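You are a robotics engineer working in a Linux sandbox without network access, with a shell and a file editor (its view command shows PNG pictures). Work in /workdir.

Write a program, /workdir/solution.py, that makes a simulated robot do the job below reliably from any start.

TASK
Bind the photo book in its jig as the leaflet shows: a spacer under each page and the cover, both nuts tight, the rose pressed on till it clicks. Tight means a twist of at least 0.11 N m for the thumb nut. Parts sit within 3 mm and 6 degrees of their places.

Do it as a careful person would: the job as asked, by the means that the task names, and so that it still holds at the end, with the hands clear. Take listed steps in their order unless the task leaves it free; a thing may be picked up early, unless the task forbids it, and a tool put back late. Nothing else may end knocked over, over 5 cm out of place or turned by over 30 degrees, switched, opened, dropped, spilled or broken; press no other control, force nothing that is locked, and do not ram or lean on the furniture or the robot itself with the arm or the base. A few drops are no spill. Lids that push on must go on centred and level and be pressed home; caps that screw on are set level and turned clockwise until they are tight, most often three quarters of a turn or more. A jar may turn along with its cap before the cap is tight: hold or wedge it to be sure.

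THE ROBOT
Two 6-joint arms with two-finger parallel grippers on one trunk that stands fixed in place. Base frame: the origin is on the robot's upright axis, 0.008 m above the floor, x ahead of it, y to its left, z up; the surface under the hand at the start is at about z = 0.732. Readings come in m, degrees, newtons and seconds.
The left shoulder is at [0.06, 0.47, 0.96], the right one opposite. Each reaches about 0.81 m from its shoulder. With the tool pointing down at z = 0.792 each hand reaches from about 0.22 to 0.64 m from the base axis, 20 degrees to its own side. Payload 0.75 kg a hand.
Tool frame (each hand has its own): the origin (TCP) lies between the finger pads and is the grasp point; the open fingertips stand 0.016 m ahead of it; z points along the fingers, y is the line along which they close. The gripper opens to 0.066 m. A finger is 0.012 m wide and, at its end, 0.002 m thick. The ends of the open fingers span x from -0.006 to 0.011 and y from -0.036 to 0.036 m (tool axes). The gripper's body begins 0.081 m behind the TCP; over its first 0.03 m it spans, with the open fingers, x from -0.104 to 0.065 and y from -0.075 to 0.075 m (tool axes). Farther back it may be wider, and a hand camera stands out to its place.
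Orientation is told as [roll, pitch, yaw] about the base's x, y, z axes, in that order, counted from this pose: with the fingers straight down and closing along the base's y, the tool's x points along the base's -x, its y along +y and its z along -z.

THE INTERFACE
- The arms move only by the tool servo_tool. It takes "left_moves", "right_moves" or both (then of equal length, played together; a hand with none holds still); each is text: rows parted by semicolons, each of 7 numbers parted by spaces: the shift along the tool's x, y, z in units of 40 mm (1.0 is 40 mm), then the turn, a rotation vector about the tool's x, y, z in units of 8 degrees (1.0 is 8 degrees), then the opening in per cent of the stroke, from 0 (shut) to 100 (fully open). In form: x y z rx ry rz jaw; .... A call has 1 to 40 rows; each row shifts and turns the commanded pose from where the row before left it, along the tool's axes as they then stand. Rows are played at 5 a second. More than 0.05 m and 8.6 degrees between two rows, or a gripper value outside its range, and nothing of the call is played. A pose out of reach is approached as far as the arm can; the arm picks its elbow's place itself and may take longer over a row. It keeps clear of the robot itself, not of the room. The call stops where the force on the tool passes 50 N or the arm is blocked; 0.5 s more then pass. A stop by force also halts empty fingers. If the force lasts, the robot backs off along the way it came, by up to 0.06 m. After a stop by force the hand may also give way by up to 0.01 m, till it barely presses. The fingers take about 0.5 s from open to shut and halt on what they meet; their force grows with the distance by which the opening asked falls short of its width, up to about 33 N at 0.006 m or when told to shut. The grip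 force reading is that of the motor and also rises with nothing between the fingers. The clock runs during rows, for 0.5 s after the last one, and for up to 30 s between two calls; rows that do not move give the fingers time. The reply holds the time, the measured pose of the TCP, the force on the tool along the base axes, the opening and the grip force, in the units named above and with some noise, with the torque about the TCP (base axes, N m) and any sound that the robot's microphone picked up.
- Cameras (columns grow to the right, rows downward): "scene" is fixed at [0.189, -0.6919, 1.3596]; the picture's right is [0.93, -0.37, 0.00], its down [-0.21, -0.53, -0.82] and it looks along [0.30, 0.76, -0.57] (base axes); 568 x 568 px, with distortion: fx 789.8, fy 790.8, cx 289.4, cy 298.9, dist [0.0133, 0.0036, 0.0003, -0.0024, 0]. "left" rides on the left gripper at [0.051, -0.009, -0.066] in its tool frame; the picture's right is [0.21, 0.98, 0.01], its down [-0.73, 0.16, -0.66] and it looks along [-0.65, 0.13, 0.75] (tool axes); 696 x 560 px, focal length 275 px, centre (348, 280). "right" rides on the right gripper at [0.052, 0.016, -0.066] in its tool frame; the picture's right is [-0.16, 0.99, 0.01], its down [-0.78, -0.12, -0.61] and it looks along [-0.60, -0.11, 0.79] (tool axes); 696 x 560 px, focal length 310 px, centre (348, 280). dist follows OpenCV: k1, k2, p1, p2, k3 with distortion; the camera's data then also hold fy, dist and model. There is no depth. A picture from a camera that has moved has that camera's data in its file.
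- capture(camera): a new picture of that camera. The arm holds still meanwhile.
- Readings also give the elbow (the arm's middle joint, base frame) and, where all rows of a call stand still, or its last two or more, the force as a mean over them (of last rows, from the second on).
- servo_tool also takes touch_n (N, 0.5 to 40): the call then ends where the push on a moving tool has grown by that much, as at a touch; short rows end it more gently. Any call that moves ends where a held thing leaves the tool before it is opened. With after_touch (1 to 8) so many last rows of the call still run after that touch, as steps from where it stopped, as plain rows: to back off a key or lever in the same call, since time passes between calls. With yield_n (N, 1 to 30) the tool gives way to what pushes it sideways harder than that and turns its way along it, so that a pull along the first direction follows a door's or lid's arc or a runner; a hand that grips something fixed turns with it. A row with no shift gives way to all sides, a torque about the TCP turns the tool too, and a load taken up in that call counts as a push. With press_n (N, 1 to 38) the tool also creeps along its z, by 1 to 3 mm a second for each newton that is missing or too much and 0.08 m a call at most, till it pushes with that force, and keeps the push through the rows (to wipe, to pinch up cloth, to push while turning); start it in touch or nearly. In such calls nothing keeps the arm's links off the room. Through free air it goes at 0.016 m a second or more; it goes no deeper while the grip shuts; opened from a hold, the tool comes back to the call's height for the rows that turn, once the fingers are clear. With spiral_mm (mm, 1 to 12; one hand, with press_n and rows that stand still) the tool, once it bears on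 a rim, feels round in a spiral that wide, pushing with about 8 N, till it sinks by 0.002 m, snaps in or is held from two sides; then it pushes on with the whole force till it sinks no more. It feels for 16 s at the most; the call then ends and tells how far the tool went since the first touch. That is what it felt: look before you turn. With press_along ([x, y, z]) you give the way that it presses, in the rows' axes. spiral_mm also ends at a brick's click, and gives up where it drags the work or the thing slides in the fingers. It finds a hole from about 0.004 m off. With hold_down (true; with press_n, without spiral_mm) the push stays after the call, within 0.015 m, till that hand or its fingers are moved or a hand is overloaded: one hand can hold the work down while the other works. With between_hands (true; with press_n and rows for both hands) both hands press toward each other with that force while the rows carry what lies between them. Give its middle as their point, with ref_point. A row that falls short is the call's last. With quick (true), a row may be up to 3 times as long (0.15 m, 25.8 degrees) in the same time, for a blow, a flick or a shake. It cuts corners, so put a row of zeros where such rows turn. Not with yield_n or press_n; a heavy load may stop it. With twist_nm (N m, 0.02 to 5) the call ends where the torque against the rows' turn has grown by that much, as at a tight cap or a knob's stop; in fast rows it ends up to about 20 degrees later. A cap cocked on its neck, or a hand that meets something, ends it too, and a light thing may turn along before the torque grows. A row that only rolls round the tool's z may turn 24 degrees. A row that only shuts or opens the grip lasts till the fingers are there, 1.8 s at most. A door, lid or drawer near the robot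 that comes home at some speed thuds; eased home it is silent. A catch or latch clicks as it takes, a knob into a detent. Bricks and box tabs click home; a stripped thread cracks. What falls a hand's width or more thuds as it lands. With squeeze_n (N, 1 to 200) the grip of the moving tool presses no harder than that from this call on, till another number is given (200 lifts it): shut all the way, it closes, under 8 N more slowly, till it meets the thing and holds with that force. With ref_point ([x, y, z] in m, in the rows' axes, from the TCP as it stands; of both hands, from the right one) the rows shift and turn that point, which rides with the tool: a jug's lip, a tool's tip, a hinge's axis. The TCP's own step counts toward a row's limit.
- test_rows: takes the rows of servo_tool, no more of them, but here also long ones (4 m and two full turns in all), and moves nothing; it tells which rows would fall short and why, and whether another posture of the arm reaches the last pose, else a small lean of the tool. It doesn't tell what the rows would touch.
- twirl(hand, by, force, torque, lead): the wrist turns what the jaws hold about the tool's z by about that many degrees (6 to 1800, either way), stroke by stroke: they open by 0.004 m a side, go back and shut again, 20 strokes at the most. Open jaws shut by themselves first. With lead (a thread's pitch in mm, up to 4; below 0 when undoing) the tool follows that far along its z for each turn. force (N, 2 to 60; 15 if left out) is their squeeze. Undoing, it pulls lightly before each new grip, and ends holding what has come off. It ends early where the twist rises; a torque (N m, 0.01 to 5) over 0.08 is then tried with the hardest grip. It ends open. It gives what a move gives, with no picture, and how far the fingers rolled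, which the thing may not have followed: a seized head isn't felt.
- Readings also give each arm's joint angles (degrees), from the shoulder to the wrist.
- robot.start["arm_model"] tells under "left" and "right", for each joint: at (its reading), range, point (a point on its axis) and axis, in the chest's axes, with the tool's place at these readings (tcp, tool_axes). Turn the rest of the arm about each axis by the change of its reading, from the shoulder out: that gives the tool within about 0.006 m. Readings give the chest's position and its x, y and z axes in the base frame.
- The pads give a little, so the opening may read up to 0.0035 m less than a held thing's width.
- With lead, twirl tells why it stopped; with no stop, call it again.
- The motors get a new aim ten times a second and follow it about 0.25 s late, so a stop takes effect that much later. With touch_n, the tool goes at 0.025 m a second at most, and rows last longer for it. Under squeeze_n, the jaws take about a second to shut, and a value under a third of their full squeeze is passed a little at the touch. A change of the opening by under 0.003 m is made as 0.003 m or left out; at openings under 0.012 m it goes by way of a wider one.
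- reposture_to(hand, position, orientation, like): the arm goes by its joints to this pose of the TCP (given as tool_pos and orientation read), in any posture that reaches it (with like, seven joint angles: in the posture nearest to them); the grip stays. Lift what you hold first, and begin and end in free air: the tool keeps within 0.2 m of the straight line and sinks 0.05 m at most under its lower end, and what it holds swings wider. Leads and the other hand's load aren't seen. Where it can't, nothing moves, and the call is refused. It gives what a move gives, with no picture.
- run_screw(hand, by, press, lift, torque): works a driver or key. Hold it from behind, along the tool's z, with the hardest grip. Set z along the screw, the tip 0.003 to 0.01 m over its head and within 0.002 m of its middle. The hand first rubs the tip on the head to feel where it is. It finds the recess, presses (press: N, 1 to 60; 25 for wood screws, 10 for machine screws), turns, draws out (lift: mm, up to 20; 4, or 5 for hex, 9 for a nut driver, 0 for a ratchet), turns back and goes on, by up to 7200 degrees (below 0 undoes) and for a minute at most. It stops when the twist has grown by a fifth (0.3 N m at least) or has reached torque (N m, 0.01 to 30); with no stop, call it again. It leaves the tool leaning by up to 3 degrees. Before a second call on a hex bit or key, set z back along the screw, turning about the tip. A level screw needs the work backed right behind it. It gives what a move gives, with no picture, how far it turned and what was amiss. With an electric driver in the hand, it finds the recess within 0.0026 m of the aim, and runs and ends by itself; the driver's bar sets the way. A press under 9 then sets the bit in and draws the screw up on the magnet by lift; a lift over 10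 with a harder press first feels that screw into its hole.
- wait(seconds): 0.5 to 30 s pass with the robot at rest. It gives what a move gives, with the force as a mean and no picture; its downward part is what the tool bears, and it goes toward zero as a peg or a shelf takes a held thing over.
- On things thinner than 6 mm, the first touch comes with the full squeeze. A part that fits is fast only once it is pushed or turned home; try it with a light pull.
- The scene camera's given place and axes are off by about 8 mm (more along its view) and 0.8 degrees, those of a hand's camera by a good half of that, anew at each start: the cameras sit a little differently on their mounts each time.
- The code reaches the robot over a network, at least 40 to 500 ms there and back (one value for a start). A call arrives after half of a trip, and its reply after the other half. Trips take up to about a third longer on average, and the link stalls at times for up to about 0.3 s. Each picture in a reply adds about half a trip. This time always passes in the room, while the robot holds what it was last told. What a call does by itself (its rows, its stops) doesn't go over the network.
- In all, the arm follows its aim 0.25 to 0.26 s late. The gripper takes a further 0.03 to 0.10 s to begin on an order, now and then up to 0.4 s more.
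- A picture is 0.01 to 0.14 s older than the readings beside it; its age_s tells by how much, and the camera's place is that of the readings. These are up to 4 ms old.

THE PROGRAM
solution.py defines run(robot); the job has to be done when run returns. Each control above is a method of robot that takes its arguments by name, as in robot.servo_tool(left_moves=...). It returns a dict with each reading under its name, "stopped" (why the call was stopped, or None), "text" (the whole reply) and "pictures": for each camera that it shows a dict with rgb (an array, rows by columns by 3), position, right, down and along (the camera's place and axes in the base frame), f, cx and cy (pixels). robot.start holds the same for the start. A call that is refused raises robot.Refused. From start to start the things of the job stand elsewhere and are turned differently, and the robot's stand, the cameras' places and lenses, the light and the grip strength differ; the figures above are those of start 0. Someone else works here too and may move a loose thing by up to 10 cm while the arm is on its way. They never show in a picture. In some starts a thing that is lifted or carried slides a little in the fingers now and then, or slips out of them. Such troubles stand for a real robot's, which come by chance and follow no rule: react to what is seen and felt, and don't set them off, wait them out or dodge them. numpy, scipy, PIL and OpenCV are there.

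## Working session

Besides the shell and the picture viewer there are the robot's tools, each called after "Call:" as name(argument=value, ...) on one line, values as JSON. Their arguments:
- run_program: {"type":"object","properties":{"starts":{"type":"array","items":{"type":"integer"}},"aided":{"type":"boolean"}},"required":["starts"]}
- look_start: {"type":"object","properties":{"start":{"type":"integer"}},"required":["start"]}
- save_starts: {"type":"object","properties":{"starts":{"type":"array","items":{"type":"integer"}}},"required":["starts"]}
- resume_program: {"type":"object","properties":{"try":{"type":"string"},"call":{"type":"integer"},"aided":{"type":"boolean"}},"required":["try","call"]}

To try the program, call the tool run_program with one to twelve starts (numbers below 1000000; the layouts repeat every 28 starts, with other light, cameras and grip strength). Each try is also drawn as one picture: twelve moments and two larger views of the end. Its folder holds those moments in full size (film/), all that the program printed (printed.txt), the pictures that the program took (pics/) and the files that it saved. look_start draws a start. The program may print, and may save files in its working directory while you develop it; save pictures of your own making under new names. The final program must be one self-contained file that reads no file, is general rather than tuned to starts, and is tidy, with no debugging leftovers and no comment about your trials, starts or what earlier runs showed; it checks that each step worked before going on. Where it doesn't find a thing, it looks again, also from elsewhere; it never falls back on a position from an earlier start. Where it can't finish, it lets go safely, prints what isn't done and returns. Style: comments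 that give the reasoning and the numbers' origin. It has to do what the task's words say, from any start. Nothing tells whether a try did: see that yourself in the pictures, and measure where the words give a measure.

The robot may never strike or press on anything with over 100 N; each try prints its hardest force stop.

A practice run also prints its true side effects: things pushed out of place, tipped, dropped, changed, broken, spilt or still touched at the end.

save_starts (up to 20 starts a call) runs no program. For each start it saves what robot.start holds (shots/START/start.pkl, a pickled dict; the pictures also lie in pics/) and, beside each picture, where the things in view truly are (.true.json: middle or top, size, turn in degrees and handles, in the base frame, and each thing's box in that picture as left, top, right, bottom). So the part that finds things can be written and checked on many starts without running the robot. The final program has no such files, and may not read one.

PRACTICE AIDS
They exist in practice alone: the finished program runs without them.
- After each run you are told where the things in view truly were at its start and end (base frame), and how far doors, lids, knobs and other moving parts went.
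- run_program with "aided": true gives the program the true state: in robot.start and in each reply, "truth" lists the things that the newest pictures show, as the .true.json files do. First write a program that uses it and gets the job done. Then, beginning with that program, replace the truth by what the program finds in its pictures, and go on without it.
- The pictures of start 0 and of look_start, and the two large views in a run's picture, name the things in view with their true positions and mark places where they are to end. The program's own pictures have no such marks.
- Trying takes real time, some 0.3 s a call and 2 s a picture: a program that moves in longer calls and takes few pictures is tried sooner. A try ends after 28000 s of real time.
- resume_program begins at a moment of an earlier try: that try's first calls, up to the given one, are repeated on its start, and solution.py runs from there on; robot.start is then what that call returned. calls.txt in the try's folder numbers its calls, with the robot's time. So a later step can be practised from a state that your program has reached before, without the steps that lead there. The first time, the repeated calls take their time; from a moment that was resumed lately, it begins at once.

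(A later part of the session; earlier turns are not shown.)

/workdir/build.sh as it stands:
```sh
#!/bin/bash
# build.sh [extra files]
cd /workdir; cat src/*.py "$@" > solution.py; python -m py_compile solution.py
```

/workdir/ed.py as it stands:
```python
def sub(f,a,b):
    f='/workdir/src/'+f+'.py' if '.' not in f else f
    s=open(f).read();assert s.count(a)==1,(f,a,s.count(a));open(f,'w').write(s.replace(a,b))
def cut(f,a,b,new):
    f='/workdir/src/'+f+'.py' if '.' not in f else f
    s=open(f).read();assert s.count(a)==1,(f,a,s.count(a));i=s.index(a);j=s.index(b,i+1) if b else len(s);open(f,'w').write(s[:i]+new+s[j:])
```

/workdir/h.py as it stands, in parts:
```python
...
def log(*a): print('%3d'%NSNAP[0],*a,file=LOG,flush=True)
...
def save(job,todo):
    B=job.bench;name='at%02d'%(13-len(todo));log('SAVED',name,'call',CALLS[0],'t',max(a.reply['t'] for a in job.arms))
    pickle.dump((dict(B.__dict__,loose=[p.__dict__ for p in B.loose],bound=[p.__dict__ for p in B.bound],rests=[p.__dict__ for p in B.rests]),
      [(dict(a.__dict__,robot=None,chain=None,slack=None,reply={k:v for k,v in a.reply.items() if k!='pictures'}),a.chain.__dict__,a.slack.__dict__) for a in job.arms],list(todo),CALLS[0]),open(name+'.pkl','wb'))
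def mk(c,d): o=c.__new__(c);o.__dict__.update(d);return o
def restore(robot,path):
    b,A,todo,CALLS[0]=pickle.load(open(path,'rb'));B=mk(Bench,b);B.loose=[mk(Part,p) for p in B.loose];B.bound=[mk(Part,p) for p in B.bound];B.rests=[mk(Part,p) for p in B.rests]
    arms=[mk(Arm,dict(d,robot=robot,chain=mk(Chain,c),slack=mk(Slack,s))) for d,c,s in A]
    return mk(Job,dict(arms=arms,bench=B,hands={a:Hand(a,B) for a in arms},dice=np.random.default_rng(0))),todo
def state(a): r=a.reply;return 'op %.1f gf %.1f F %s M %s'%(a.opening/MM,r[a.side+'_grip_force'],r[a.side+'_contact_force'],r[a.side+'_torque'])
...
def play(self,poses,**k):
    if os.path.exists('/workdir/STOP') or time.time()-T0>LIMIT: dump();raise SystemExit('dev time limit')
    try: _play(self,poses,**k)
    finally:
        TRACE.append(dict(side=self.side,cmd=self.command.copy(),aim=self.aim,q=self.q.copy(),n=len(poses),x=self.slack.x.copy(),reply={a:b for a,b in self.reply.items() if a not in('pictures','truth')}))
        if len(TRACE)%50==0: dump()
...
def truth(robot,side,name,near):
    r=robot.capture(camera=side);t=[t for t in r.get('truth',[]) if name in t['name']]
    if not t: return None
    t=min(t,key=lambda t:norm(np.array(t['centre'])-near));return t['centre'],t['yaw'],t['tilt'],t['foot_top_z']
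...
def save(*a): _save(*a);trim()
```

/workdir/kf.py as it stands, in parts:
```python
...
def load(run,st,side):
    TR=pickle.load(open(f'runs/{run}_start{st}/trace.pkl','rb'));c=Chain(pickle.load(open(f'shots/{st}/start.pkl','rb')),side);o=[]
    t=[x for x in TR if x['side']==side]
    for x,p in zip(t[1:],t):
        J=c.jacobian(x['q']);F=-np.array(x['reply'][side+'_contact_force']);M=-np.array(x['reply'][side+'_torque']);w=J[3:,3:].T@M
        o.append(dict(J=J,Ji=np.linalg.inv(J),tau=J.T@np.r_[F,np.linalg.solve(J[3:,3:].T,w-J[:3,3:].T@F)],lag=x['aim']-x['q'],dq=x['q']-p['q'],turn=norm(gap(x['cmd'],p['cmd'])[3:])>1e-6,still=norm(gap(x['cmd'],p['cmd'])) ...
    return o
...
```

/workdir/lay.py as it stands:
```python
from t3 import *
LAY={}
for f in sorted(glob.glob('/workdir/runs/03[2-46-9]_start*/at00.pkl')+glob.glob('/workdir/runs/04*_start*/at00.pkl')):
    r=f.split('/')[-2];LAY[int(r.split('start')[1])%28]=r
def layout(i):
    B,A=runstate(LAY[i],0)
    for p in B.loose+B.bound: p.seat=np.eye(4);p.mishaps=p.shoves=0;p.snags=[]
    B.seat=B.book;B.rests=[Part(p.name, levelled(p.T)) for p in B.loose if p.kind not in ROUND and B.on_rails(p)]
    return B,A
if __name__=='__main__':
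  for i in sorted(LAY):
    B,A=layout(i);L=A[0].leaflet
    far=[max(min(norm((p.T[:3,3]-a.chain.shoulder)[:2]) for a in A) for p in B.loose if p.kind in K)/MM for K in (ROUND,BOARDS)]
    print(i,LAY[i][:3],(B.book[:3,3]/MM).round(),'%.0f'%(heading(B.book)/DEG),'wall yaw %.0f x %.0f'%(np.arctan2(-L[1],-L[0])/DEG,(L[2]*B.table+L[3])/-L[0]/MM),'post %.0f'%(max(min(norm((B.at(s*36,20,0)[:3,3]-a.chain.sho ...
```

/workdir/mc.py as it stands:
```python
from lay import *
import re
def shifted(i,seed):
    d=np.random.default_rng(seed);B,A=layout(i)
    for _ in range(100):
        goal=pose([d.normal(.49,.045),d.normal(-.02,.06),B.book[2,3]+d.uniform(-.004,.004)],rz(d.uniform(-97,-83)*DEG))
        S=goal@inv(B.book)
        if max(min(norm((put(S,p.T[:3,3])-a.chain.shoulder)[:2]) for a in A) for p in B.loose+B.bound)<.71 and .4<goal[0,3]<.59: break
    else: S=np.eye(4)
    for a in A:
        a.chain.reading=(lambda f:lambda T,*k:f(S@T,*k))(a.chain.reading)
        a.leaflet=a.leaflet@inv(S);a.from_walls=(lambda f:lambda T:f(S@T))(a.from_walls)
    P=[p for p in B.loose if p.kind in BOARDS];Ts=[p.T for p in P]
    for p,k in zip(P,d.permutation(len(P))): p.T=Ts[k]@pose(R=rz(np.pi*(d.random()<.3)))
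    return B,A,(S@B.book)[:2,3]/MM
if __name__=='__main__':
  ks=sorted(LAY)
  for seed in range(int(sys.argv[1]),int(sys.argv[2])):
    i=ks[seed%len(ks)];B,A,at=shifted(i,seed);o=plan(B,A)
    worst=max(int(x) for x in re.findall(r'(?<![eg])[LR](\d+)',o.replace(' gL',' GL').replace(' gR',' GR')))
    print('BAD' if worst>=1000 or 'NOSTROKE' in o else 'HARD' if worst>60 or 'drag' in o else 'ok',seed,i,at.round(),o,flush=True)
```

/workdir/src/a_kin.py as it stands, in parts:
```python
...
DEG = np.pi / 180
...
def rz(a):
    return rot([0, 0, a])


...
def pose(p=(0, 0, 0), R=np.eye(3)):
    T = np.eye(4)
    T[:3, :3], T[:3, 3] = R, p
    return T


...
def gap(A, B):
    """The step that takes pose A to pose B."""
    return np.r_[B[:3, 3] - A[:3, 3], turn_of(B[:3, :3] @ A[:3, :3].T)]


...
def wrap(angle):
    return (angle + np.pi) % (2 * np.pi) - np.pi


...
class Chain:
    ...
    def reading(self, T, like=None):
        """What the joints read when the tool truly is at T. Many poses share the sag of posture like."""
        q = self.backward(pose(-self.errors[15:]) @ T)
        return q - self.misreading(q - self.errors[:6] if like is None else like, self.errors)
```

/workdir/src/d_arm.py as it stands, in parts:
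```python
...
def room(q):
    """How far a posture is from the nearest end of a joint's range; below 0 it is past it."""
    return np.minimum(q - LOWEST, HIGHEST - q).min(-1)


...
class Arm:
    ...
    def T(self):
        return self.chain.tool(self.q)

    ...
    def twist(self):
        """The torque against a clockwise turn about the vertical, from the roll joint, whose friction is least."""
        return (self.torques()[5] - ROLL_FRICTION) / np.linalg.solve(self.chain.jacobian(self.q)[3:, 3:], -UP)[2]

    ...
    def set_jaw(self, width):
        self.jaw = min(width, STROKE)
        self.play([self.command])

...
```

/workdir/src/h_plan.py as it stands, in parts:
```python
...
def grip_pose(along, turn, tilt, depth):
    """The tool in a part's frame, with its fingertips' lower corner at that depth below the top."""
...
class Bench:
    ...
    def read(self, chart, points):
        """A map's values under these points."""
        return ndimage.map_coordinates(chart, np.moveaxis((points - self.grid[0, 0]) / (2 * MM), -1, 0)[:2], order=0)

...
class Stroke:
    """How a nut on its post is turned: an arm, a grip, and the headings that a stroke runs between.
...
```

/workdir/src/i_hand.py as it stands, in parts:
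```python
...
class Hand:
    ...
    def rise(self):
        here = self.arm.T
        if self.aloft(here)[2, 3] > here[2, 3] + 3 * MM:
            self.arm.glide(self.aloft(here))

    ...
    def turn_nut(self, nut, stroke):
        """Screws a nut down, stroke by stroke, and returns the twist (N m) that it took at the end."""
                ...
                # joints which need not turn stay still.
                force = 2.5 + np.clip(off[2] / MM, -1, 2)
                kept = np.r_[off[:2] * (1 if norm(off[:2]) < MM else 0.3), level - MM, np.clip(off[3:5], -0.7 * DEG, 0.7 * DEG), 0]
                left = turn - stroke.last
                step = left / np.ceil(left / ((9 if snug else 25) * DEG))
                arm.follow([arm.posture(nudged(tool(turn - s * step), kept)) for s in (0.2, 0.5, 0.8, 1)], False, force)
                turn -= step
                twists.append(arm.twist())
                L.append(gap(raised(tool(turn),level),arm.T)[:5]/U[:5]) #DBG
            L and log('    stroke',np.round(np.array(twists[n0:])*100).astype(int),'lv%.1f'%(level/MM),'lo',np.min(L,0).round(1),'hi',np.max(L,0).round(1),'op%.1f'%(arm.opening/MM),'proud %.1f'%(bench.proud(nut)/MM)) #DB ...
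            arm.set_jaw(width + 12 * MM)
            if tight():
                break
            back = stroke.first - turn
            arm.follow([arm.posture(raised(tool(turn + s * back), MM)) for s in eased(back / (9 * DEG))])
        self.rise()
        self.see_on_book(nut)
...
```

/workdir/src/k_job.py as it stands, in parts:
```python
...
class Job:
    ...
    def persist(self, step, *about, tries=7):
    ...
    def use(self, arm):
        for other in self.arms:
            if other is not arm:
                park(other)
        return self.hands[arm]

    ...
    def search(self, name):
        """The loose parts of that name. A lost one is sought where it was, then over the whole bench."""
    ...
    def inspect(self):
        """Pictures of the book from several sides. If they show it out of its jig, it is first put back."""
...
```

```bash
cd /workdir && grep -B12 -m1 TROUB runs/036_start51/log.txt | tr -s ' ' | cut -c1-130|head -9; for r in 52 53; do grep 'cost\|MISSED' runs/036_start$r/log.txt | tr -s ' ' | awk '/cost/{printf "\n%s %s %s %s:",$1,$2,$3,$5} /MISS/{$1="";$2="";printf "%s",$0}'; done; echo; grep -B6 -A3 TROUB runs/036_start53/log.txt | tr -s ' ' | cut -c1-130; grep stroke runs/036_start54/log.txt | tr -s ' ' | cut -c1-140 | sed -n '1~9p;78,84p'
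```

```text
 12 hold [ 0.01 0.01 -0.06 0.06 0.14 -0.01] q0.96 op56.7
 13 home 1 [-0.23 -0.18 -0.8 0.47 0.39 -0.06]
 13 lower [-0.55 0.23 -0.2 0.44 0.3 -0.06]
 13 see pink [-0.62 -0.15 -0.1 -0.54 -0.11 -0.36] z9.98 q0.91
 14 pink right cost 3.7 [490.89 70.87 743.42] tilt 30 u 27 t 225.2
 14 book [-0.08 0.12 -0.08 -0. 0. 0.01] q0.85
 14 posts [ 0.05 -0.04 0.07] q0.89 1.57
 15 see pink [ 0.14 -0.01 0.12 0.05 -0.03 -0.06] z10.20 q0.85
 16 see pink [ 0.13 -0.05 0.29 0. 0. 0.04] z10.49 q0.89

0 spacer right 0.8:  [0.7 0.22]  [0.65 0.97]
14 pink right 0.0:  [-0.68 -0.3 ]
31 spacer right 0.4:  [2.8 2.77]  [-0.36 0.24]  [0.28 0.3 ]  [1.2 1.23]
51 blue left 7.2:
61 spacer right 2.5:  [2.78 3.45]  [-0.9 -0.34]  [2.15 1.18]  [0.53 0.72]
81 yellow right 0.0:
91 spacer right 0.3:
99 green left 6.2:
109 spacer right 1.9:  [ 0.45 -0.16]
121 cover right 0.3:
131 nut right 0.9:  [0.09]
196 nut left 10.9:
244 rose right 2.3:
0 spacer right 12.3:
8 pink left 24.2:
13 pink right 4.3:
23 spacer right 10.7:  [-0.58 0.45]  [3.64 5.55]  [-0.17 -0.63]
41 blue right 3.7:
51 spacer right 11.1:
59 yellow left 26.2:  [-0.4 -0.63]  [1.27 0.62]
84 shove spacer cost:
88 spacer right 10.9:
96 green right 7.8:  [0.29 0.76]  [-1.09 -1.45]  [0.95 1.28]  [0.32 0.35]  [-0.39 -0.65]
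135 spacer right 8.3:
143 cover left 15.3:
148 cover right 3.3:  [0.52 0.48]
165 nut right 5.6:
230 nut right 13.1:  [-0.08]  [-0.09]  [-0.07]
307 rose right 5.6:  [-0.39]
245 in [-0.85 -0.24 -1.92 0.42 0.42 0.16]
245 in [-1.04 -0.35 -2.42 0.46 0.49 0.11]
245 hold [-0.02 0.02 -0.33 -0.73 0.7 0. ] q0.85 op17.0
246 book [-0.68 0.04 -0.13 0.01 -0. -0.09] q0.65
246 posts [0. 0. 0.] q0.00 0.02
246 see nut [ 2.27 2.11 2.62 -3.66 -2.9 7.69] z54.49 q0.55
247 TROUBLE mount the part is no longer where it was
251 inspect [ 0.32 -0.24 -0.71 0.35 0.1 0.28] q0.83 seat [1.24 0.97 0.49 0.35 0.1 0.11]
255 inspect [ 0.18 -0.15 0.14 0.31 0.51 -0.09] q0.92 seat [1.11 1.01 0.64 0.31 0.51 0.02]
255 tighten left tilt 35 span 50 t 1113.8
141 stroke [ 3 -2] lv1.4 lo [-0.1 -0.6 -0.2 0.3 -0. ] hi [ 0.4 -0.3 -0. 0.3 0.1] op17.4 proud 3.9
159 stroke [ 4 -2] lv1.7 lo [-0.1 0. 0. 0.1 -0. ] hi [0.2 0.1 0.2 0.1 0. ] op17.2 proud 3.6
177 stroke [-2 -3] lv0.7 lo [ 0.6 -0.8 -0.9 0. -0.2] hi [ 1.7 -0.1 -0.7 0.1 -0.2] op16.1 proud 3.0
195 stroke [-2 0] lv-0.2 lo [ 0.5 -1.1 -0. 0. -0.5] hi [ 0.6 -0.6 0.1 0.1 -0.2] op16.9 proud 2.3
213 stroke [-1 -2] lv-0.0 lo [-0.7 0.2 -0.3 0.5 -0.1] hi [-0.6 0.6 -0.3 0.7 -0.1] op17.2 proud 1.4
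231 stroke [-1 -3] lv0.7 lo [-0. -0.7 -0.6 -0.2 -0.6] hi [ 0.9 -0.4 -0.5 -0. -0.4] op16.9 proud 0.8
249 stroke [2 0] lv1.5 lo [ 0.1 -0.7 -0.1 0.1 -0.5] hi [ 0.4 -0.6 -0.1 0.1 -0.2] op16.1 proud 0.2
267 stroke [4 8] lv1.0 lo [-0.2 0. -0.2 -0.6 -0.1] hi [ 0.2 0.2 -0. -0.5 0.2] op17.2 proud -0.3
285 stroke [ 7 -5] lv0.2 lo [ 0.4 -0.7 -0.3 -0.3 -0.4] hi [ 0.8 -0.4 -0.2 -0. -0.1] op16.4 proud -0.4
295 stroke [19 8 6 5] lv-1.1 lo [-0.5 -1. -0.7 -0.8 0.5] hi [ 0.7 -0.2 -0.1 -0.1 0.9] op17.2 proud -0.3
297 stroke [11 11 9 8] lv0.5 lo [-0.3 -0.2 -0.7 -1.2 0.6] hi [ 0.6 0.4 -0.3 -0.7 1.1] op17.4 proud -0.4
299 stroke [ 5 12 9 9] lv0.1 lo [ 0.8 -0.5 -0.2 -1.1 0.3] hi [ 1.2 0.1 -0.1 -0.5 1.2] op17.4 proud -0.3
301 stroke [ 4 13 25 19] lv0.2 lo [ 0.4 -0.9 -0.4 -1. -0.2] hi [ 1. -0.3 -0.3 -0.5 1.4] op17.2 proud -0.3
322 stroke [-2 1 0 -1] lv1.5 lo [-0.1 -0.2 -0.5 -0.1 -0.8] hi [ 0.6 0.1 -0.5 0.2 -0.4] op16.1 proud 4.2
322 stroke [-2 1 0 -1] lv1.5 lo [-0.1 -0.2 -0.5 -0.1 -0.8] hi [ 0.6 0.1 -0.5 0.2 -0.4] op16.1 proud 4.2
323 stroke [-1 0 -4 1] lv0.5 lo [-0.2 0.1 -0.1 0. -0. ] hi [0. 0.6 0.3 0.2 0.2] op17.2 proud 3.9
324 stroke [-2 1 -5 -1] lv1.8 lo [-0.1 -0.6 -0.3 0.2 -0.5] hi [ 0.4 -0.2 -0.2 0.7 0. ] op17.2 proud 3.7
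331 stroke [ 3 1 0 -5] lv-0.7 lo [-0.4 -0.3 -0.5 0.1 -0.7] hi [ 0.1 0.3 -0.2 0.3 -0.2] op17.2 proud 2.6
340 stroke [-4 -2 -5 -3] lv-0.7 lo [-0.3 -0.1 -0.3 0.4 -0.1] hi [ 0.3 0.6 -0. 0.8 0.1] op17.2 proud 1.1
349 stroke [12 6 1 5 10] lv1.4 lo [-1.8 0. -1.1 -0.6 0. ] hi [ 0.6 2.8 -0.7 -0.3 0.5] op17.2 proud -0.2
```

```bash
cd /workdir && cat > tws.py <<'E'
import glob,re,sys
for f in sorted(glob.glob(f'runs/{sys.argv[1]}/log.txt')):
    S=[]
    for l in open(f):
        if ' tighten ' in l and 'span' in l: w=l.split();head=f'{f[5:8]}/{f[14:-8]} t{w[4]} s{w[6]}';S=[];span=int(w[6])
        if ' stroke ' in l: S.append(' '.join(re.search(r'\[(.*?)\]',l)[1].split()))
        if ' twist ' in l and int(head.split()[1][1:])>=int(sys.argv[2]): print(head,'n%d'%len(S),('|'.join(S))[-int(sys.argv[3]):])
E
python tws.py '036*' 0 170
```

```text
036/51 t0 s335 n7 -3 -1|2 -1 1 -2 1 2 4 -3 -3 -3 0 1 0 0|-4 3 1 2 -2 0 0 -2 -4 1 1 -3 0 3|-7 1 0 -1 2 0 6 1 4 4 1 4 4 -1|-1 -3 2 3 -1 3 -1 -1 -2 -2 -3 2 0 -3|4 2 -3 -4 2 12 8 12 5 15 22 23
036/51 t20 s105 n22  5 -2 0 2|2 0 0 -2 -7|-8 1 6 2 -4|-3 4 2 -1 1|7 3 -2 -6 -3|4 3 4 1 0|4 0 5 -6 -2|0 6 0 0 3|2 1 -1 -9 -3|7 -1 -7 -1 -3 -1 1|2 -1 -2 -8 2|3 8 2 7 3 6 15 18 17|2 15 12 20 23
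036/52 t15 s115 n22  -2 -4 -3|-4 4 -1 -6 -5|0 5 0 0 -3|2 3 -5 0 -1|-1 -2 -3 6 -1|-1 -7 -1 -1 -5|-1 0 2 -1 -5|-1 2 -3 -9 4|-1 -3 -6 -2 -6|1 3 -1 0 -2|5 -1 -1 -8 -4|-7 -1 8 9 6 6 10 7 18|16 18
036/52 t25 s75 n33  -1 -5 -5 -5 -4|-5 0 -7 0|4 -1 -2 -6|1 -3 -2 -5|-3 2 -1 -6|-1 -4 -6 -5|0 3 0 -1|0 1 -3 4|1 -2 1 -5|-1 -2 -3 -8|4 -2 -3 -4|-1 -8 -6 0|0 1 -2 -6|1 -5 3 0|8 16 13 8 16 22 24
036/53 t30 s85 n25  2|3 -3 0 -6|4 1 -4 3|-2 3 -1 0|6 6 1 -4|5 2 -4 0|2 1 -6 -2|9 0 -5 -3 -4 -9|0 2 2 -4|7 1 -2 -3 -5 3|-3 1 1 0|5 2 -2 7|-2 0 2 -2 0 2|0 -3 0 1|13 16 14 16 14|11 -2 13 21 17
036/53 t35 s50 n49 |5 2 2|5 5 0|0 1 2|7 0 4|4 3 -3|1 -1 -5|1 -2 -5|0 3 2|2 4 2|4 3 -6|3 1 3|6 -2 -2|5 4 4|7 16 11 15|15 11 14 20 10 11|4 12 9 19|9 4 19 17 10|9 7 7 15 17 16|15 12 3 15 24 18
036/54 t40 s30 n81 0 -6|2 -1|2 3|4 8|-6 6 9 19|5 4 -5 10|8 5 -9 10|7 6 -9 2|3 8|15 7 -1 6|13 8 -2 3|11 6 1 1|7 -5|10 -1 -4|8 11 2 -12|7 8 7 -2|8 8 0 0|19 8 6 5|11 11 9 8|5 12 9 9|4 13 25 19
036/54 t30 s75 n30 1 -3|-1 1 -1 -3|3 3 1 2|-4 -2 -5 -3|2 2 -1 -2|0 -3 2 6|-1 -3 1 -4|0 -1 1 -3|4 -2 -2 -10|0 1 12 9 8 9|15 13 9 18 15 10 7|8 -1 -9 15 15 10|12 6 1 5 10|10 10 5 -5 9 17 15|20
036/63 t15 s125 n16  1 2 -4 -5 1|-6 -5 2 0 -4 1|-5 -3 -5 3 6 4|-6 -4 0 -5 -2 -3|0 0 0 -4 -2 -5|-9 -3 5 -3 -2 -1|-4 -8 -5 -10 7 4|-4 -6 -4 1 2 -1|-4 -1 -2 1 -1 -3|-2 -2 3 -1 10 6 7 3|18 22 15
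036/63 t0 s335 n6 -4 1 -2 -1 -5 -8 -6 -9|-2 -1 -11 -7 -8 -4 -6 -4 -1 -6 1 -1 -1 -5|-2 1 -2 -1 -2 -5 -5 0 0 3 1 -7 1 2|-1 -10 1 1 -3 -3 8 -3 -5 2 -4 -1 0 6 2 -2|1 -1 4 -2 -2 -8 1 7 16 19 21
```

```bash
cd /workdir && grep 'SAVED at1[01]' runs/036_start63/log.txt runs/036_start54/log.txt; cat > t.py <<'E'
from ed import *
sub('i_hand',"                L.append(gap(","                HOOK(self,nut,twists,turn) #DBG\n                L.append(gap(")
E
python t.py; echo 'def HOOK(*a): pass' >> h.py; cat > e12.py <<'E'

class Out(Exception): pass
def run(robot):
    global HOOK
    job,todo=restore(robot,'/workdir/runs/036_start63/at11.pkl');B=job.bench
    nut=job.persist(job.mount,'nut')
    job.inspect();up=Stroke(B,job.arms,nut);hand=job.use(up.arm);arm=hand.arm
    def HOOK(h,nut,tw,turn):
        if len(tw)>3+14*3+7: raise Out
    try: hand.turn_nut(nut,up)
    except Out: arm.set_jaw(.03);hand.rise()
    save(job,['rose'])
    def HOOK(h,nut,tw,turn):
        t=truth(robot,arm.side,'thumb',nut.T[:3,3]);log('       hook turn %.0f twist %.2f'%(turn/DEG,tw[-1]),t and t[1:])
    s=mk(Stroke,up.__dict__);s.grip=grip_pose(0,0,-40*DEG,9*B.mm)
    hs=np.arange(0,360,5)*DEG;q=np.array([arm.chain.reading(pose(nut.T[:3,3],rz(h))@s.grip) for h in hs])
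    h=hs[np.argmax(q[:,2])];log('mid',h/DEG,q[np.argmax(q[:,2])]/DEG)
    ok=[x for x,qq in zip(hs,q) if room(qq)>9*DEG];h=min(ok,key=lambda x:abs(wrap(x-h)));log('use',h/DEG)
    s.first,s.last=h+15*DEG,h-15*DEG
    log('tilted',hand.turn_nut(nut,s))
    H=HOOK;N=[0]
    def HOOK(h,nut,tw,turn):
        H(h,nut,tw,turn);o=[]
        for k in range(4): arm.read(robot.wait(seconds=.5));o.append(arm.twist())
        for k in range(4): arm.play([arm.command]*6);o.append(arm.twist())
        log('         still',np.array(o),'%.3f'%np.mean(o));tw[-1]=.1;N[0]+=1
        if N[0]>8 or np.mean(o)>.26: raise Out
    up.last=up.first-12*DEG
    try: hand.turn_nut(nut,up)
    except Out: arm.set_jaw(.03);hand.rise()
E
./build.sh h.py e12.py;  cat o1 o2 | cut -d' ' -f1 | sort | uniq -c; cat o1 o2| grep -v '^ok'  | cut -c1-250
```

```text
runs/036_start63/log.txt: 95 SAVED at10 call 393 t 689.3
runs/036_start63/log.txt:142 SAVED at11 call 666 t 1155.5
runs/036_start54/log.txt:121 SAVED at10 call 555 t 1185.2
runs/036_start54/log.txt:303 SAVED at11 call 1307 t 2381.0
      1 HARD
     21 ok
HARD 3 3 [470. -33.]  sR0 pR0 sR0 bL0 sL2 y(65)dragL38 t10 [-11.6    3.08  -0.  ]L29 sL2 gR0 s(1021)shoveR27 t0 R0 cL0 nR0/335 nR3/85 rL4
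```

```bash
cd /workdir && grep 'SAVED at10' runs/036_start51/log.txt; sed -i 's#036_start63/at11#036_start51/at10#' e12.py; ./build.sh h.py e12.py; n=$(grep 'SAVED at10' runs/036_start51/log.txt | awk '{print $5}'); sed -n "$((n-1)),$((n+2))p" runs/036_start51/calls.txt | cut -c1-80
```

```text
110 SAVED at10 call 484 t 839.9
483 839.9 s servo_tool
484 840.0 s capture
485 844.4 s servo_tool
486 844.5 s capture
```

Call:
resume_program(try="036_start51", call=484, aided=true)

```text
start 51: the program crashed; ended at 1078 s after 136 calls; force stops 0; side effects: the hand isn't clear of flip spacer; picture: runs/037_start51/film.png
truly, at the start (base frame, m): spacer strip middle [0.414, -0.035, 0.742], turned -5.0 degrees; book page middle [0.496, 0.073, 0.745], turned 72.0 degrees; spacer strip middle [0.41, -0.083, 0.742], turned -5.0 degrees; book page middle [0.576, 0.069, 0.745], turned -107.0 degrees; spacer strip middle [0.4, -0.141, 0.742], turned 11.0 degrees; book page middle [0.4, -0.334, 0.744], turned 92.0 degrees; spacer strip middle [0.387, -0.194, 0.742], turned -14.0 degrees; book page middle [0.481, -0.365, 0.744], turned 83.0 degrees; spacer strip middle [0.398, -0.225, 0.742], turned -5.0 degrees; book cover middle [0.403, 0.091, 0.745], turned -89.0 degrees; thumb nut middle [0.545, -0.228, 0.737], turned 139.0 degrees; thumb nut middle [0.666, -0.242, 0.737], turned 137.0 degrees; rose button middle [0.613, -0.299, 0.739], turned -61.0 degrees; board rest middle [0.44, -0.346, 0.735], turned -111.0 degrees; book back board middle [0.559, -0.147, 0.754], turned -95.0 degrees; board rest middle [0.423, -0.129, 0.735], turned -12.0 degrees
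truly, at the end (base frame, m): spacer strip middle [0.579, -0.149, 0.75], turned 85.0 degrees; book page middle [0.559, -0.147, 0.741], turned -95.0 degrees; spacer strip middle [0.579, -0.15, 0.764], turned 85.0 degrees; book page middle [0.56, -0.148, 0.748], turned -96.0 degrees; spacer strip middle [0.579, -0.15, 0.757], turned -95.0 degrees; book page middle [0.559, -0.148, 0.755], turned -95.0 degrees; spacer strip middle [0.579, -0.149, 0.743], turned 85.0 degrees; book page middle [0.559, -0.148, 0.762], turned -95.0 degrees; spacer strip middle [0.579, -0.149, 0.736], turned 85.0 degrees; book cover middle [0.559, -0.148, 0.77], turned -95.0 degrees; thumb nut middle [0.576, -0.185, 0.776], turned -47.0 degrees; thumb nut middle [0.666, -0.242, 0.737], turned 137.0 degrees; rose button middle [0.613, -0.299, 0.739], turned -61.0 degrees; book back board middle [0.559, -0.147, 0.754], turned -95.0 degrees; board rest middle [0.423, -0.129, 0.735], turned -12.0 degrees; board rest middle [0.44, -0.346, 0.735], turned -111.0 degrees
truly, parts that move: pink mailer left inner wall turns from 90 (shut) to 0 (open) degrees: -0 at the start, -0 to -0 on the way, -0 at the end; pink mailer left front ear turns from 90 (shut) to 0 (open) degrees: -0 at the start, -0 to -0 on the way, -0 at the end; pink mailer left wall top turns from 90 (shut) to 0 (open) degrees: -0 at the start, -0 to -0 on the way, -0 at the end
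Traceback (most recent call last):
  File "solution.py", line 2179, in run
    log('tilted',hand.turn_nut(nut,s))
                 ~~~~~~~~~~~~~^^^^^^^
  File "solution.py", line 1795, in turn_nut
    arm.follow([arm.posture(raised(tool(turn + s * back), MM)) for s in eased(back / (9 * DEG))])
                ~~~~~~~~~~~^^^^^^^^^^^^^^^^^^^^^^^^^^^^^^^^^^^
  File "solution.py", line 649, in posture
    raise Trouble(f"a pose is out of the {self.side} arm's reach")
<run_path>.Trouble: a pose is out of the right arm's reach
```

```bash
cd /workdir && grep -A30 SAVED runs/037_start51/log.txt | tr -s ' ' | cut -c1-130 | grep -v 'book\|home'; tail -3 runs/037_start51/calls.txt; head -2 runs/037_start51/calls.txt
```

```text
 21 SAVED at12 call 609 t 1062.8
 21 mid 29.999999999999996 [ 29.01 39.51 94.59 8.75 4.24 -11.17]
 21 use 5.0
 21 see nut [ 0.17 -0.83 -0.81 -0.12 -0.06 0. ] z49.15 q0.94
 22 see nut [-0.58 -0.17 0.3 -0.18 -0.09 -0. ] z49.44 q0.97
 23 posts [-0.59 0.3 0.02] q0.80 0.43
 24 hook turn 5 twist -0.22 (-33.0, 0, [0.77, 0.782])
 24 hook turn -10 twist 0.03 (-47.0, 0, [0.771, 0.783])
 24 stroke [-22 3] lv-0.7 lo [-1. 0.6 -0.3 -0. 0.4] hi [-0.7 0.6 -0.3 0.2 0.6] op17.7 proud 2.0
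618 1075.5 s servo_tool
619 1075.6 s capture
620 1077.5 s servo_tool
1 5.0 s servo_tool
2 8.7 s servo_tool
```

```bash
cd /workdir && grep capture runs/036_start54/calls.txt | awk '$1<1307' | tail -24 | head -3; cat > e12.py <<'E'

class Out(Exception): pass
def run(robot):
    global HOOK,TIGHT
    job,todo=restore(robot,'/workdir/runs/036_start54/at11.pkl');B=job.bench
    nut=B.bound[-1];s=Stroke(B,job.arms,nut);arm=s.arm;hand=job.hands[arm]
    e=[e for e in pickle.load(open('/workdir/runs/036_start54/trace.pkl','rb')) if e['reply']['t']<robot.start['t']+.3][-1]
    arm.command=e['cmd'];arm.slack.x=e['x'];arm.read(robot.start);log(e['reply']['t'],robot.start['t'],(e['q']-arm.q)/DEG,(s.first-s.last)/DEG)
    arm.jaw=arm.opening;hand.rise()
    def HOOK(h,nut,tw,turn):
        t=truth(robot,arm.side,'thumb',nut.T[:3,3]);log('       hook turn %.0f twist %.2f'%(turn/DEG,tw[-1]),t and t[1:3],state(arm),(arm.q/DEG).round())
        if len(tw)>N[0]: raise Out
    N=[200]
    try:
        log('tilted',hand.turn_nut(nut,s))
        TIGHT=.3;N[0]=36
        log('tilted',hand.turn_nut(nut,s))
    except Out: arm.set_jaw(.03);hand.rise()
E
./build.sh h.py e12.py
```

```text
1097 2040.7 s capture
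1104 2051.9 s capture
1111 2063.1 s capture
```

Call:
resume_program(try="036_start54", call=1110, aided=true)

```text
start 54: the program crashed; ended at 3629 s after 1141 calls; force stops 0; side effects: the hand isn't clear of flip spacer; picture: runs/038_start54/film.png
truly, at the start (base frame, m): spacer strip middle [0.406, 0.096, 0.747], turned 0.0 degrees; book page middle [0.581, 0.24, 0.749], turned -79.0 degrees; spacer strip middle [0.431, 0.043, 0.747], turned 0.0 degrees; book page middle [0.491, 0.22, 0.749], turned -68.0 degrees; spacer strip middle [0.403, 0.028, 0.747], turned -1.0 degrees; book page middle [0.401, 0.2, 0.749], turned -66.0 degrees; spacer strip middle [0.409, -0.041, 0.747], turned -16.0 degrees; book page middle [0.509, -0.15, 0.748], turned 110.0 degrees; spacer strip middle [0.418, -0.084, 0.747], turned 1.0 degrees; book cover middle [0.416, -0.193, 0.749], turned 110.0 degrees; thumb nut middle [0.676, 0.16, 0.741], turned 30.0 degrees; thumb nut middle [0.629, -0.048, 0.741], turned -3.0 degrees; rose button middle [0.619, -0.232, 0.743], turned 5.0 degrees; board rest middle [0.493, 0.224, 0.74], turned -78.0 degrees; board rest middle [0.47, -0.175, 0.74], turned -57.0 degrees; board rest middle [0.401, -0.002, 0.74], turned -4.0 degrees
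truly, at the end (base frame, m): book page middle [0.578, 0.036, 0.745], turned -82.0 degrees; book page middle [0.578, 0.035, 0.752], turned -83.0 degrees; book page middle [0.578, 0.036, 0.759], turned -83.0 degrees; book page middle [0.578, 0.035, 0.766], turned -84.0 degrees; book cover middle [0.578, 0.036, 0.773], turned -84.0 degrees; thumb nut middle [0.601, 0.003, 0.778], turned -78.0 degrees; thumb nut middle [0.629, -0.048, 0.741], turned -3.0 degrees; rose button middle [0.619, -0.232, 0.743], turned 5.0 degrees; book back board middle [0.578, 0.036, 0.758], turned -84.0 degrees; board rest middle [0.401, -0.002, 0.74], turned -4.0 degrees; board rest middle [0.471, -0.175, 0.74], turned -57.0 degrees; board rest middle [0.494, 0.224, 0.74], turned -79.0 degrees; book leaflet middle [0.843, 0.135, 0.868], turned -84.0 degrees; pink mailer left front ear middle [0.383, -0.453, 0.737], turned to -0.0 degrees (shut 90.0, open 0.0); lace reel middle [0.692, -0.267, 0.744], turned 81.0 degrees; pink mailer left wall top middle [0.435, -0.378, 0.737], turned to -0.0 degrees (shut 90.0, open 0.0)
truly, parts that move: pink mailer left inner wall turns from 90 (shut) to 0 (open) degrees: -0 at the start, -0 to -0 on the way, -0 at the end; pink mailer left wall top turns from 90 (shut) to 0 (open) degrees: -0 at the start, -0 to -0 on the way, -0 at the end; pink mailer left front ear turns from 90 (shut) to 0 (open) degrees: -0 at the start, -0 to -0 on the way, -0 at the end; pink mailer front wall turns from 90 (shut) to 0 (open) degrees: 0 at the start, 0 to 0 on the way, 0 at the end
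dev time limit
```

```bash
cd /workdir && (cat o1 o2 | grep -v '^ok' | head -30); cat o1 o2 | cut -c1-4 | sort | uniq -c; pgrep -af mc.py; wc -l src/*.py; ls runs | tail -12
```

```text
HARD 3 3 [470. -33.]  sR0 pR0 sR0 bL0 sL2 y(65)dragL38 t10 [-11.6    3.08  -0.  ]L29 sL2 gR0 s(1021)shoveR27 t0 R0 cL0 nR0/335 nR3/85 rL4
HARD 22 23 [427. -92.]  sR0 pL2 sR0 bR0 sR0 yR0 sR0 gL0 sR0 c(43)dragL26 t10 [25.    0.28  0.  ]R2 nR0/335 nR0/335 rR0
HARD 26 27 [ 403. -201.]  sR0 p(44)dragR31 t10 [24.93 -1.86 -0.  ]R0 sR0 bR0 sR0 yR0 s(1000)shoveR25 t10 R3 gR0 sR2 c(1000)dragL53 t35 [24.77 -3.35 -0.  ](149)dragR62 t20 [24.77 -3.35 -0.  ]R35 nR0/335 nR0/335 rR0
HARD 30 3 [561.  25.]  sL14 pL5 sL12 bL17>L5 sL11 y(1004)dragL52 t25 [-24.16   6.42   0.  ](1004)dragL62 t15 [-24.16   6.42   0.  ]L40>L4 sR22>L10 gR23>L4 s(2008)shoveR24 t0 L18 cR22>L4 nR11/65 nR26>L6/85 rL6
HARD 52 26 [453.  -5.]  sR0 pL0 sR0 bL0 sL0 y(59)dragR27 t10 [23.57  8.33 -0.  ]R15>R0 sL3 gR0 sR0 cL0 nR0/170 nL3/110 rR1
HARD 57 3 [505.   8.]  sR2 pR0 sL2 bL0 sL1 y(66)dragL42 t10 [-11.6    3.08  -0.  ]L34 sR6 gR0 s(2001)shoveR24 t0 R1 cL0 nR4/80 nR11/95 rL2
HARD 80 27 [533. -45.]  sR2 p(73)dragL24 t0 [-1.9   0.63  0.  ](73)dragL48 t0 [-1.9   0.63  0.  ](73)dragL72 t0 [-1.9   0.63  0.  ]L73>L73> sR2 bR0 sL13>R1 yL10 sR28 gR0 sR5 cL8 nR2/100 nR6/65 rR2
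HARD 85 4 [548. -87.]  sR1 pR6 sR0 bR0 sR0 y(1000)dragL54 t35 [-24.83   2.88   0.  ](93)dragL75 t25 [-11.92   1.38   0.  ]L56>R0 sR0 gR0 sR0 cL12>R0 nR1/115 nR5/65 rR6
HARD 90 9 [572. -49.]  early(1011)n34 sR11 pR5 sR10 bR16>R4 sR9 yL16>R4 s(55)shoveR26 t0 R9 g(44)dragL26 t15 [-24.91   2.12  -0.  ]L17>R4 sR8 cR3 nR6/65 nR11/55 rR9
HARD 100 20 [438.  -3.]  sR0 pL0 sL0 b(120)dragR49 t25 [24.89 -2.35  0.  ]L44 sR0 yR0 sL0 gL0 sR0 cL0 nR0/335 nL1/140 rR0
HARD 122 15 [409. -48.]  sR0 pL0 sR0 b(52)dragR36 t5 [24.97 -1.25 -0.  ]R2 sR0 yR2 sR0 gR0 sR0 cL0 nR0/335 nR0/335 rL6
HARD 127 20 [ 417. -130.]  sR0 pR0 sR0 bR0 sR0 yL12>R0 sR0 gR0 sR0 c(75)dragR37 t15 [24.89 -2.35  0.  ]R16 nR0/335 nR0/335 rR0
HARD 128 21 [ 505. -117.]  sR0 pR14>R0 sR0 b(41)dragL27 t15 [-24.19   6.29  -0.  ]L15>R2 sR0 yR0 sR0 gR0 sR0 cR0 nR0/335 nR1/110 rR0
HARD 139 4 [ 451. -111.]  sR0 pL12>R0 sR0 bL12>R0 sR0 yR0 sR0 gR0 sR0 c(43)dragL27 t15 [-24.83   2.88   0.  ]L14>R0 nR0/335 nR8/335 rR0
HARD 154 20 [530. -44.]  sR0 pR0 sR0 bL14>R2 sR0 yR0 sR0 g(42)dragL28 t20 [-24.99  -0.82   0.  ]L17>R2 sR2 cL15>R3 nR4/90 nL24/65 rR2
HARD 165 3 [570.  16.]  sL15 p(49)dragR24 t0 [-2.   -0.09 -0.  ]R48>R48>R48>R48> sL12 bR31>L13 sL11 yL4 sL22 gL4 s(2008)shoveR24 t0 R20>L8 c(1003)dragL42 t20 [-24.16   6.42  -0.  ]L33 nR11/60 nR29>L6/70 rL8
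HARD 201 12 [577. -56.]  sR14 pL18>R6 sR11 bL17>R5 sR11 y(70)dragL33 t30 [-24.89  -2.31  -0.  ]L26>R4 sR11 gR10 sL22>R10 cR4 nR6/70 nR11/60 rR5
HARD 202 13 [438.  70.]  sL0 pR1 sL0 bL0 sL0 yL0 sL0 gR0 s? c(49)dragL29 t10 [24.72 -3.75  0.  ]L5 nL0/335 nR11/335 rL0
BAD 214 26 [571.  -2.]  sR1000 pL35 sL23 bL11 sL22 yR29>L11 sL27 gL8 sL14 cR26>L8 nR10/60 nL15/65 rR8
      1 BAD 
     18 HARD
      1 ok 0
    104 ok 1
     22 ok 2
      9 ok 3
     11 ok 4
      9 ok 5
     11 ok 6
     11 ok 7
      9 ok 8
     10 ok 9
   181 src/a_kin.py
   168 src/b_view.py
   135 src/c_fit.py
   263 src/d_arm.py
    46 src/e_survey.py
    53 src/f_parts.py
   173 src/g_seek.py
   426 src/h_plan.py
   391 src/i_hand.py
    47 src/j_leaf.py
   216 src/k_job.py
  2099 total
035_start51
035_start52
035_start53
035_start54
035_start63
036_start51
036_start52
036_start53
036_start54
036_start63
037_start51
038_start54
```

```bash
cd /workdir && cat e12.py; wc -l runs/038_start54/log.txt; grep -v '^hook' runs/038_start54/log.txt | cut -c1-200 | head -60
```

```text
class Out(Exception): pass
def run(robot):
    global HOOK,TIGHT
    job,todo=restore(robot,'/workdir/runs/036_start54/at11.pkl');B=job.bench
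    nut=B.bound[-1];s=Stroke(B,job.arms,nut);arm=s.arm;hand=job.hands[arm]
    e=[e for e in pickle.load(open('/workdir/runs/036_start54/trace.pkl','rb')) if e['reply']['t']<robot.start['t']+.3][-1]
    arm.command=e['cmd'];arm.slack.x=e['x'];arm.read(robot.start);log(e['reply']['t'],robot.start['t'],(e['q']-arm.q)/DEG,(s.first-s.last)/DEG)
    arm.jaw=arm.opening;hand.rise()
    def HOOK(h,nut,tw,turn):
        t=truth(robot,arm.side,'thumb',nut.T[:3,3]);log('       hook turn %.0f twist %.2f'%(turn/DEG,tw[-1]),t and t[1:3],state(arm),(arm.q/DEG).round())
        if len(tw)>N[0]: raise Out
    N=[200]
    try:
        log('tilted',hand.turn_nut(nut,s))
        TIGHT=.3;N[0]=36
        log('tilted',hand.turn_nut(nut,s))
    except Out: arm.set_jaw(.03);hand.rise()
864 runs/038_start54/log.txt
  0 2062.8 2062.8 [ 0.01  0.05 -0.06 -0.01  0.01  0.02] 24.99999999999997
  0     see nut [ 0.07 -0.11  0.59 -0.01 -0.42 -0.  ] z47.32 q0.98
  1     see nut [-0.14  0.13  0.31  0.07 -0.26  0.  ] z47.64 q0.97
  2     book [-0.4  -1.42  0.77  0.04  0.01  0.25] q0.90
  2     posts [-0.56  0.75  0.23] q0.85 0.94
  3       home 2 [-0.09 -0.2  -1.4   0.2   0.51  0.21]
  3        hook turn 305 twist -0.00 (56.0, 0) op 16.1 gf 32.7 F [-17.9, 12.1, 6.2] M [-0.07, -0.45, 0.09] [-38.  67.  38. -17.  39.  32.]
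  3     stroke [0] lv-1.4 lo [-0.   0.2  0.1  0.4  0.2] hi [-0.   0.2  0.1  0.4  0.2] op16.1 proud -0.2
  3     see nut [-0.18  0.35 -0.26 -0.05 -0.07 -0.  ] z46.55 q0.97
  4     book [-0.14  0.38 -0.24  0.05  0.02 -0.02] q0.90
  4     posts [-0.04 -0.1   0.01] q0.82 0.94
  5       home 2 [-0.59 -0.45 -0.63  0.03  0.02 -0.06]
  5        hook turn 305 twist 0.04 (32.0, 0) op 17.4 gf 32.7 F [-7.8, 6.0, 5.9] M [0.15, -0.15, 0.01] [-38.  66.  39. -18.  38.  32.]
  5     stroke [4] lv-0.6 lo [-0.2  0.3 -0.2  0.1 -0. ] hi [-0.2  0.3 -0.2  0.1 -0. ] op17.4 proud -0.2
  5     see nut [-0.21 -0.17 -0.31  0.09 -0.39 -0.  ] z46.45 q0.97
  6     book [-0.12 -0.06 -0.29  0.06  0.04  0.01] q0.91
  6     posts [-0.02 -0.09  0.01] q0.82 0.94
  7       home 2 [-0.47 -0.09  0.58  0.14  0.3  -0.02]
  7        hook turn 305 twist -0.03 (12.0, 0) op 16.1 gf 32.3 F [-19.6, 13.9, 6.9] M [-0.03, -0.42, 0.04] [-38.  66.  39. -17.  38.  32.]
  7     stroke [-3] lv0.6 lo [-0.1  0.9 -0.4  0.4  0. ] hi [-0.1  0.9 -0.4  0.4  0. ] op16.1 proud -0.3
  7     see nut [ 0.39 -0.23  0.07  0.   -0.01 -0.  ] z46.81 q0.98
  8     book [ 0.54 -0.14  0.1   0.04  0.06 -0.11] q0.91
  8     posts [ 0.16  0.1  -0.04] q0.81 0.94
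  9       home 1 [-0.47 -0.54 -0.28 -0.03 -0.32 -0.32]
  9        hook turn 305 twist -0.00 (-15.0, 0) op 17.2 gf 32.9 F [-20.3, 14.0, 7.3] M [-0.11, -0.41, 0.1] [-38.  66.  39. -17.  37.  32.]
  9     stroke [0] lv-0.3 lo [ 0.4  0.2 -0.2 -0.1 -0.1] hi [ 0.4  0.2 -0.2 -0.1 -0.1] op17.2 proud -0.3
  9     see nut [ 0.4   0.05  0.12  0.09 -0.08  0.  ] z46.81 q0.93
 10     book [ 0.32  0.24  0.21  0.03  0.1  -0.02] q0.91
 10     posts [ 0.07 -0.1  -0.07] q0.81 0.94
 11       home 0 [ 0.14  0.5   1.4  -0.15 -0.22  0.05]
 11        hook turn 305 twist -0.06 (-33.0, 0) op 16.1 gf 33.2 F [-19.2, 13.6, 6.6] M [-0.25, -0.27, 0.09] [-38.  66.  40. -17.  37.  32.]
 11     stroke [-6] lv1.4 lo [-0.8  0.7 -0.1  0.1 -0.2] hi [-0.8  0.7 -0.1  0.1 -0.2] op16.1 proud -0.4
 11     see nut [-0.39  0.32 -0.18  0.03 -0.05  0.  ] z46.41 q0.99
 12     book [-0.14  0.5  -0.19  0.02  0.1  -0.33] q0.88
 12     posts [0.33 0.06 0.04] q0.81 0.94
 13       home 1 [0.03 0.38 0.28 0.02 0.27 0.02]
 13        hook turn 305 twist 0.05 (-50.0, 0) op 17.2 gf 32.7 F [-18.9, 13.8, 7.2] M [-0.05, -0.38, 0.13] [-38.  66.  39. -18.  38.  32.]
 13     stroke [5] lv0.3 lo [ 0.  -0.3 -0.5 -0.2  0.1] hi [ 0.  -0.3 -0.5 -0.2  0.1] op17.2 proud -0.4
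 13     see nut [ 0.45 -0.36 -0.09 -0.07 -0.06 -0.  ] z46.54 q0.98
 14     book [ 0.28 -0.33 -0.05 -0.01  0.15  0.15] q0.90
 14     posts [ 0.03 -0.05 -0.04] q0.81 0.94
 15       home 1 [ 0.18  0.24  1.37 -0.03 -0.06  0.04]
 15        hook turn 305 twist 0.17 (-73.0, 0) op 16.4 gf 33.2 F [-19.9, 13.7, 8.6] M [-0.09, -0.34, 0.26] [-38.  67.  38. -17.  38.  31.]
 15     stroke [17] lv1.4 lo [ 0.1 -0.6 -0.2 -0.2  0.4] hi [ 0.1 -0.6 -0.2 -0.2  0.4] op16.4 proud -0.4
 15     see nut [ 0.09 -0.27  0.09 -0.02 -0.06  0.  ] z46.69 q0.95
 16     book [-0.15 -0.24  0.18 -0.01  0.16  0.2 ] q0.91
 16     posts [ 0.42 -0.05  0.2 ] q0.82 0.94
 17       home 0 [-0.21  0.01  1.49 -0.1  -0.02 -0.22]
 17        hook turn 322 twist 0.06 (-73.0, 0) op 16.9 gf 33.2 F [20.5, -19.0, -1.9] M [0.31, 0.13, 0.06] [-41.  65.  43.   5.  33.  -2.]
 17        hook turn 313 twist -0.01 (-72.0, 0) op 16.4 gf 32.9 F [-9.5, 7.3, 5.0] M [-0.12, -0.37, 0.01] [-40.  65.  42.  -7.  34.  16.]
 17        hook turn 305 twist 0.06 (-74.0, 0) op 16.1 gf 33.0 F [-17.9, 13.4, 7.4] M [-0.18, -0.26, 0.18] [-38.  66.  40. -17.  37.  31.]
 17     stroke [ 6 -1  6] lv1.5 lo [-0.8  0.2 -0.3 -0.4 -0.5] hi [ 0.1  0.7  0.1  0.1 -0.1] op16.1 proud -0.5
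 17     see nut [ 0.06 -0.03  0.   -0.04 -0.16 -0.  ] z46.53 q0.98
 18     book [ 0.18 -0.15 -0.1  -0.02  0.16  0.18] q0.89
 18     posts [ 0.06  0.03 -0.03] q0.80 0.94
 19       home 1 [ 0.24 -0.15  1.   -0.22 -0.06 -0.38]
 19        hook turn 305 twist 0.11 (-74.0, 0) op 16.4 gf 32.7 F [-20.1, 14.2, 6.8] M [-0.16, -0.36, 0.23] [-38.  67.  38. -17.  38.  31.]
 19     stroke [11] lv1.0 lo [ 0.1 -0.7 -0.5 -0.1  0.2] hi [ 0.1 -0.7 -0.5 -0.1  0.2] op16.4 proud -0.4
 19     see nut [-0.21  0.03  0.06  0.01 -0.18 -0.  ] z46.70 q0.97
 20     book [-0.09  0.22  0.06 -0.03  0.17 -0.38] q0.90
```

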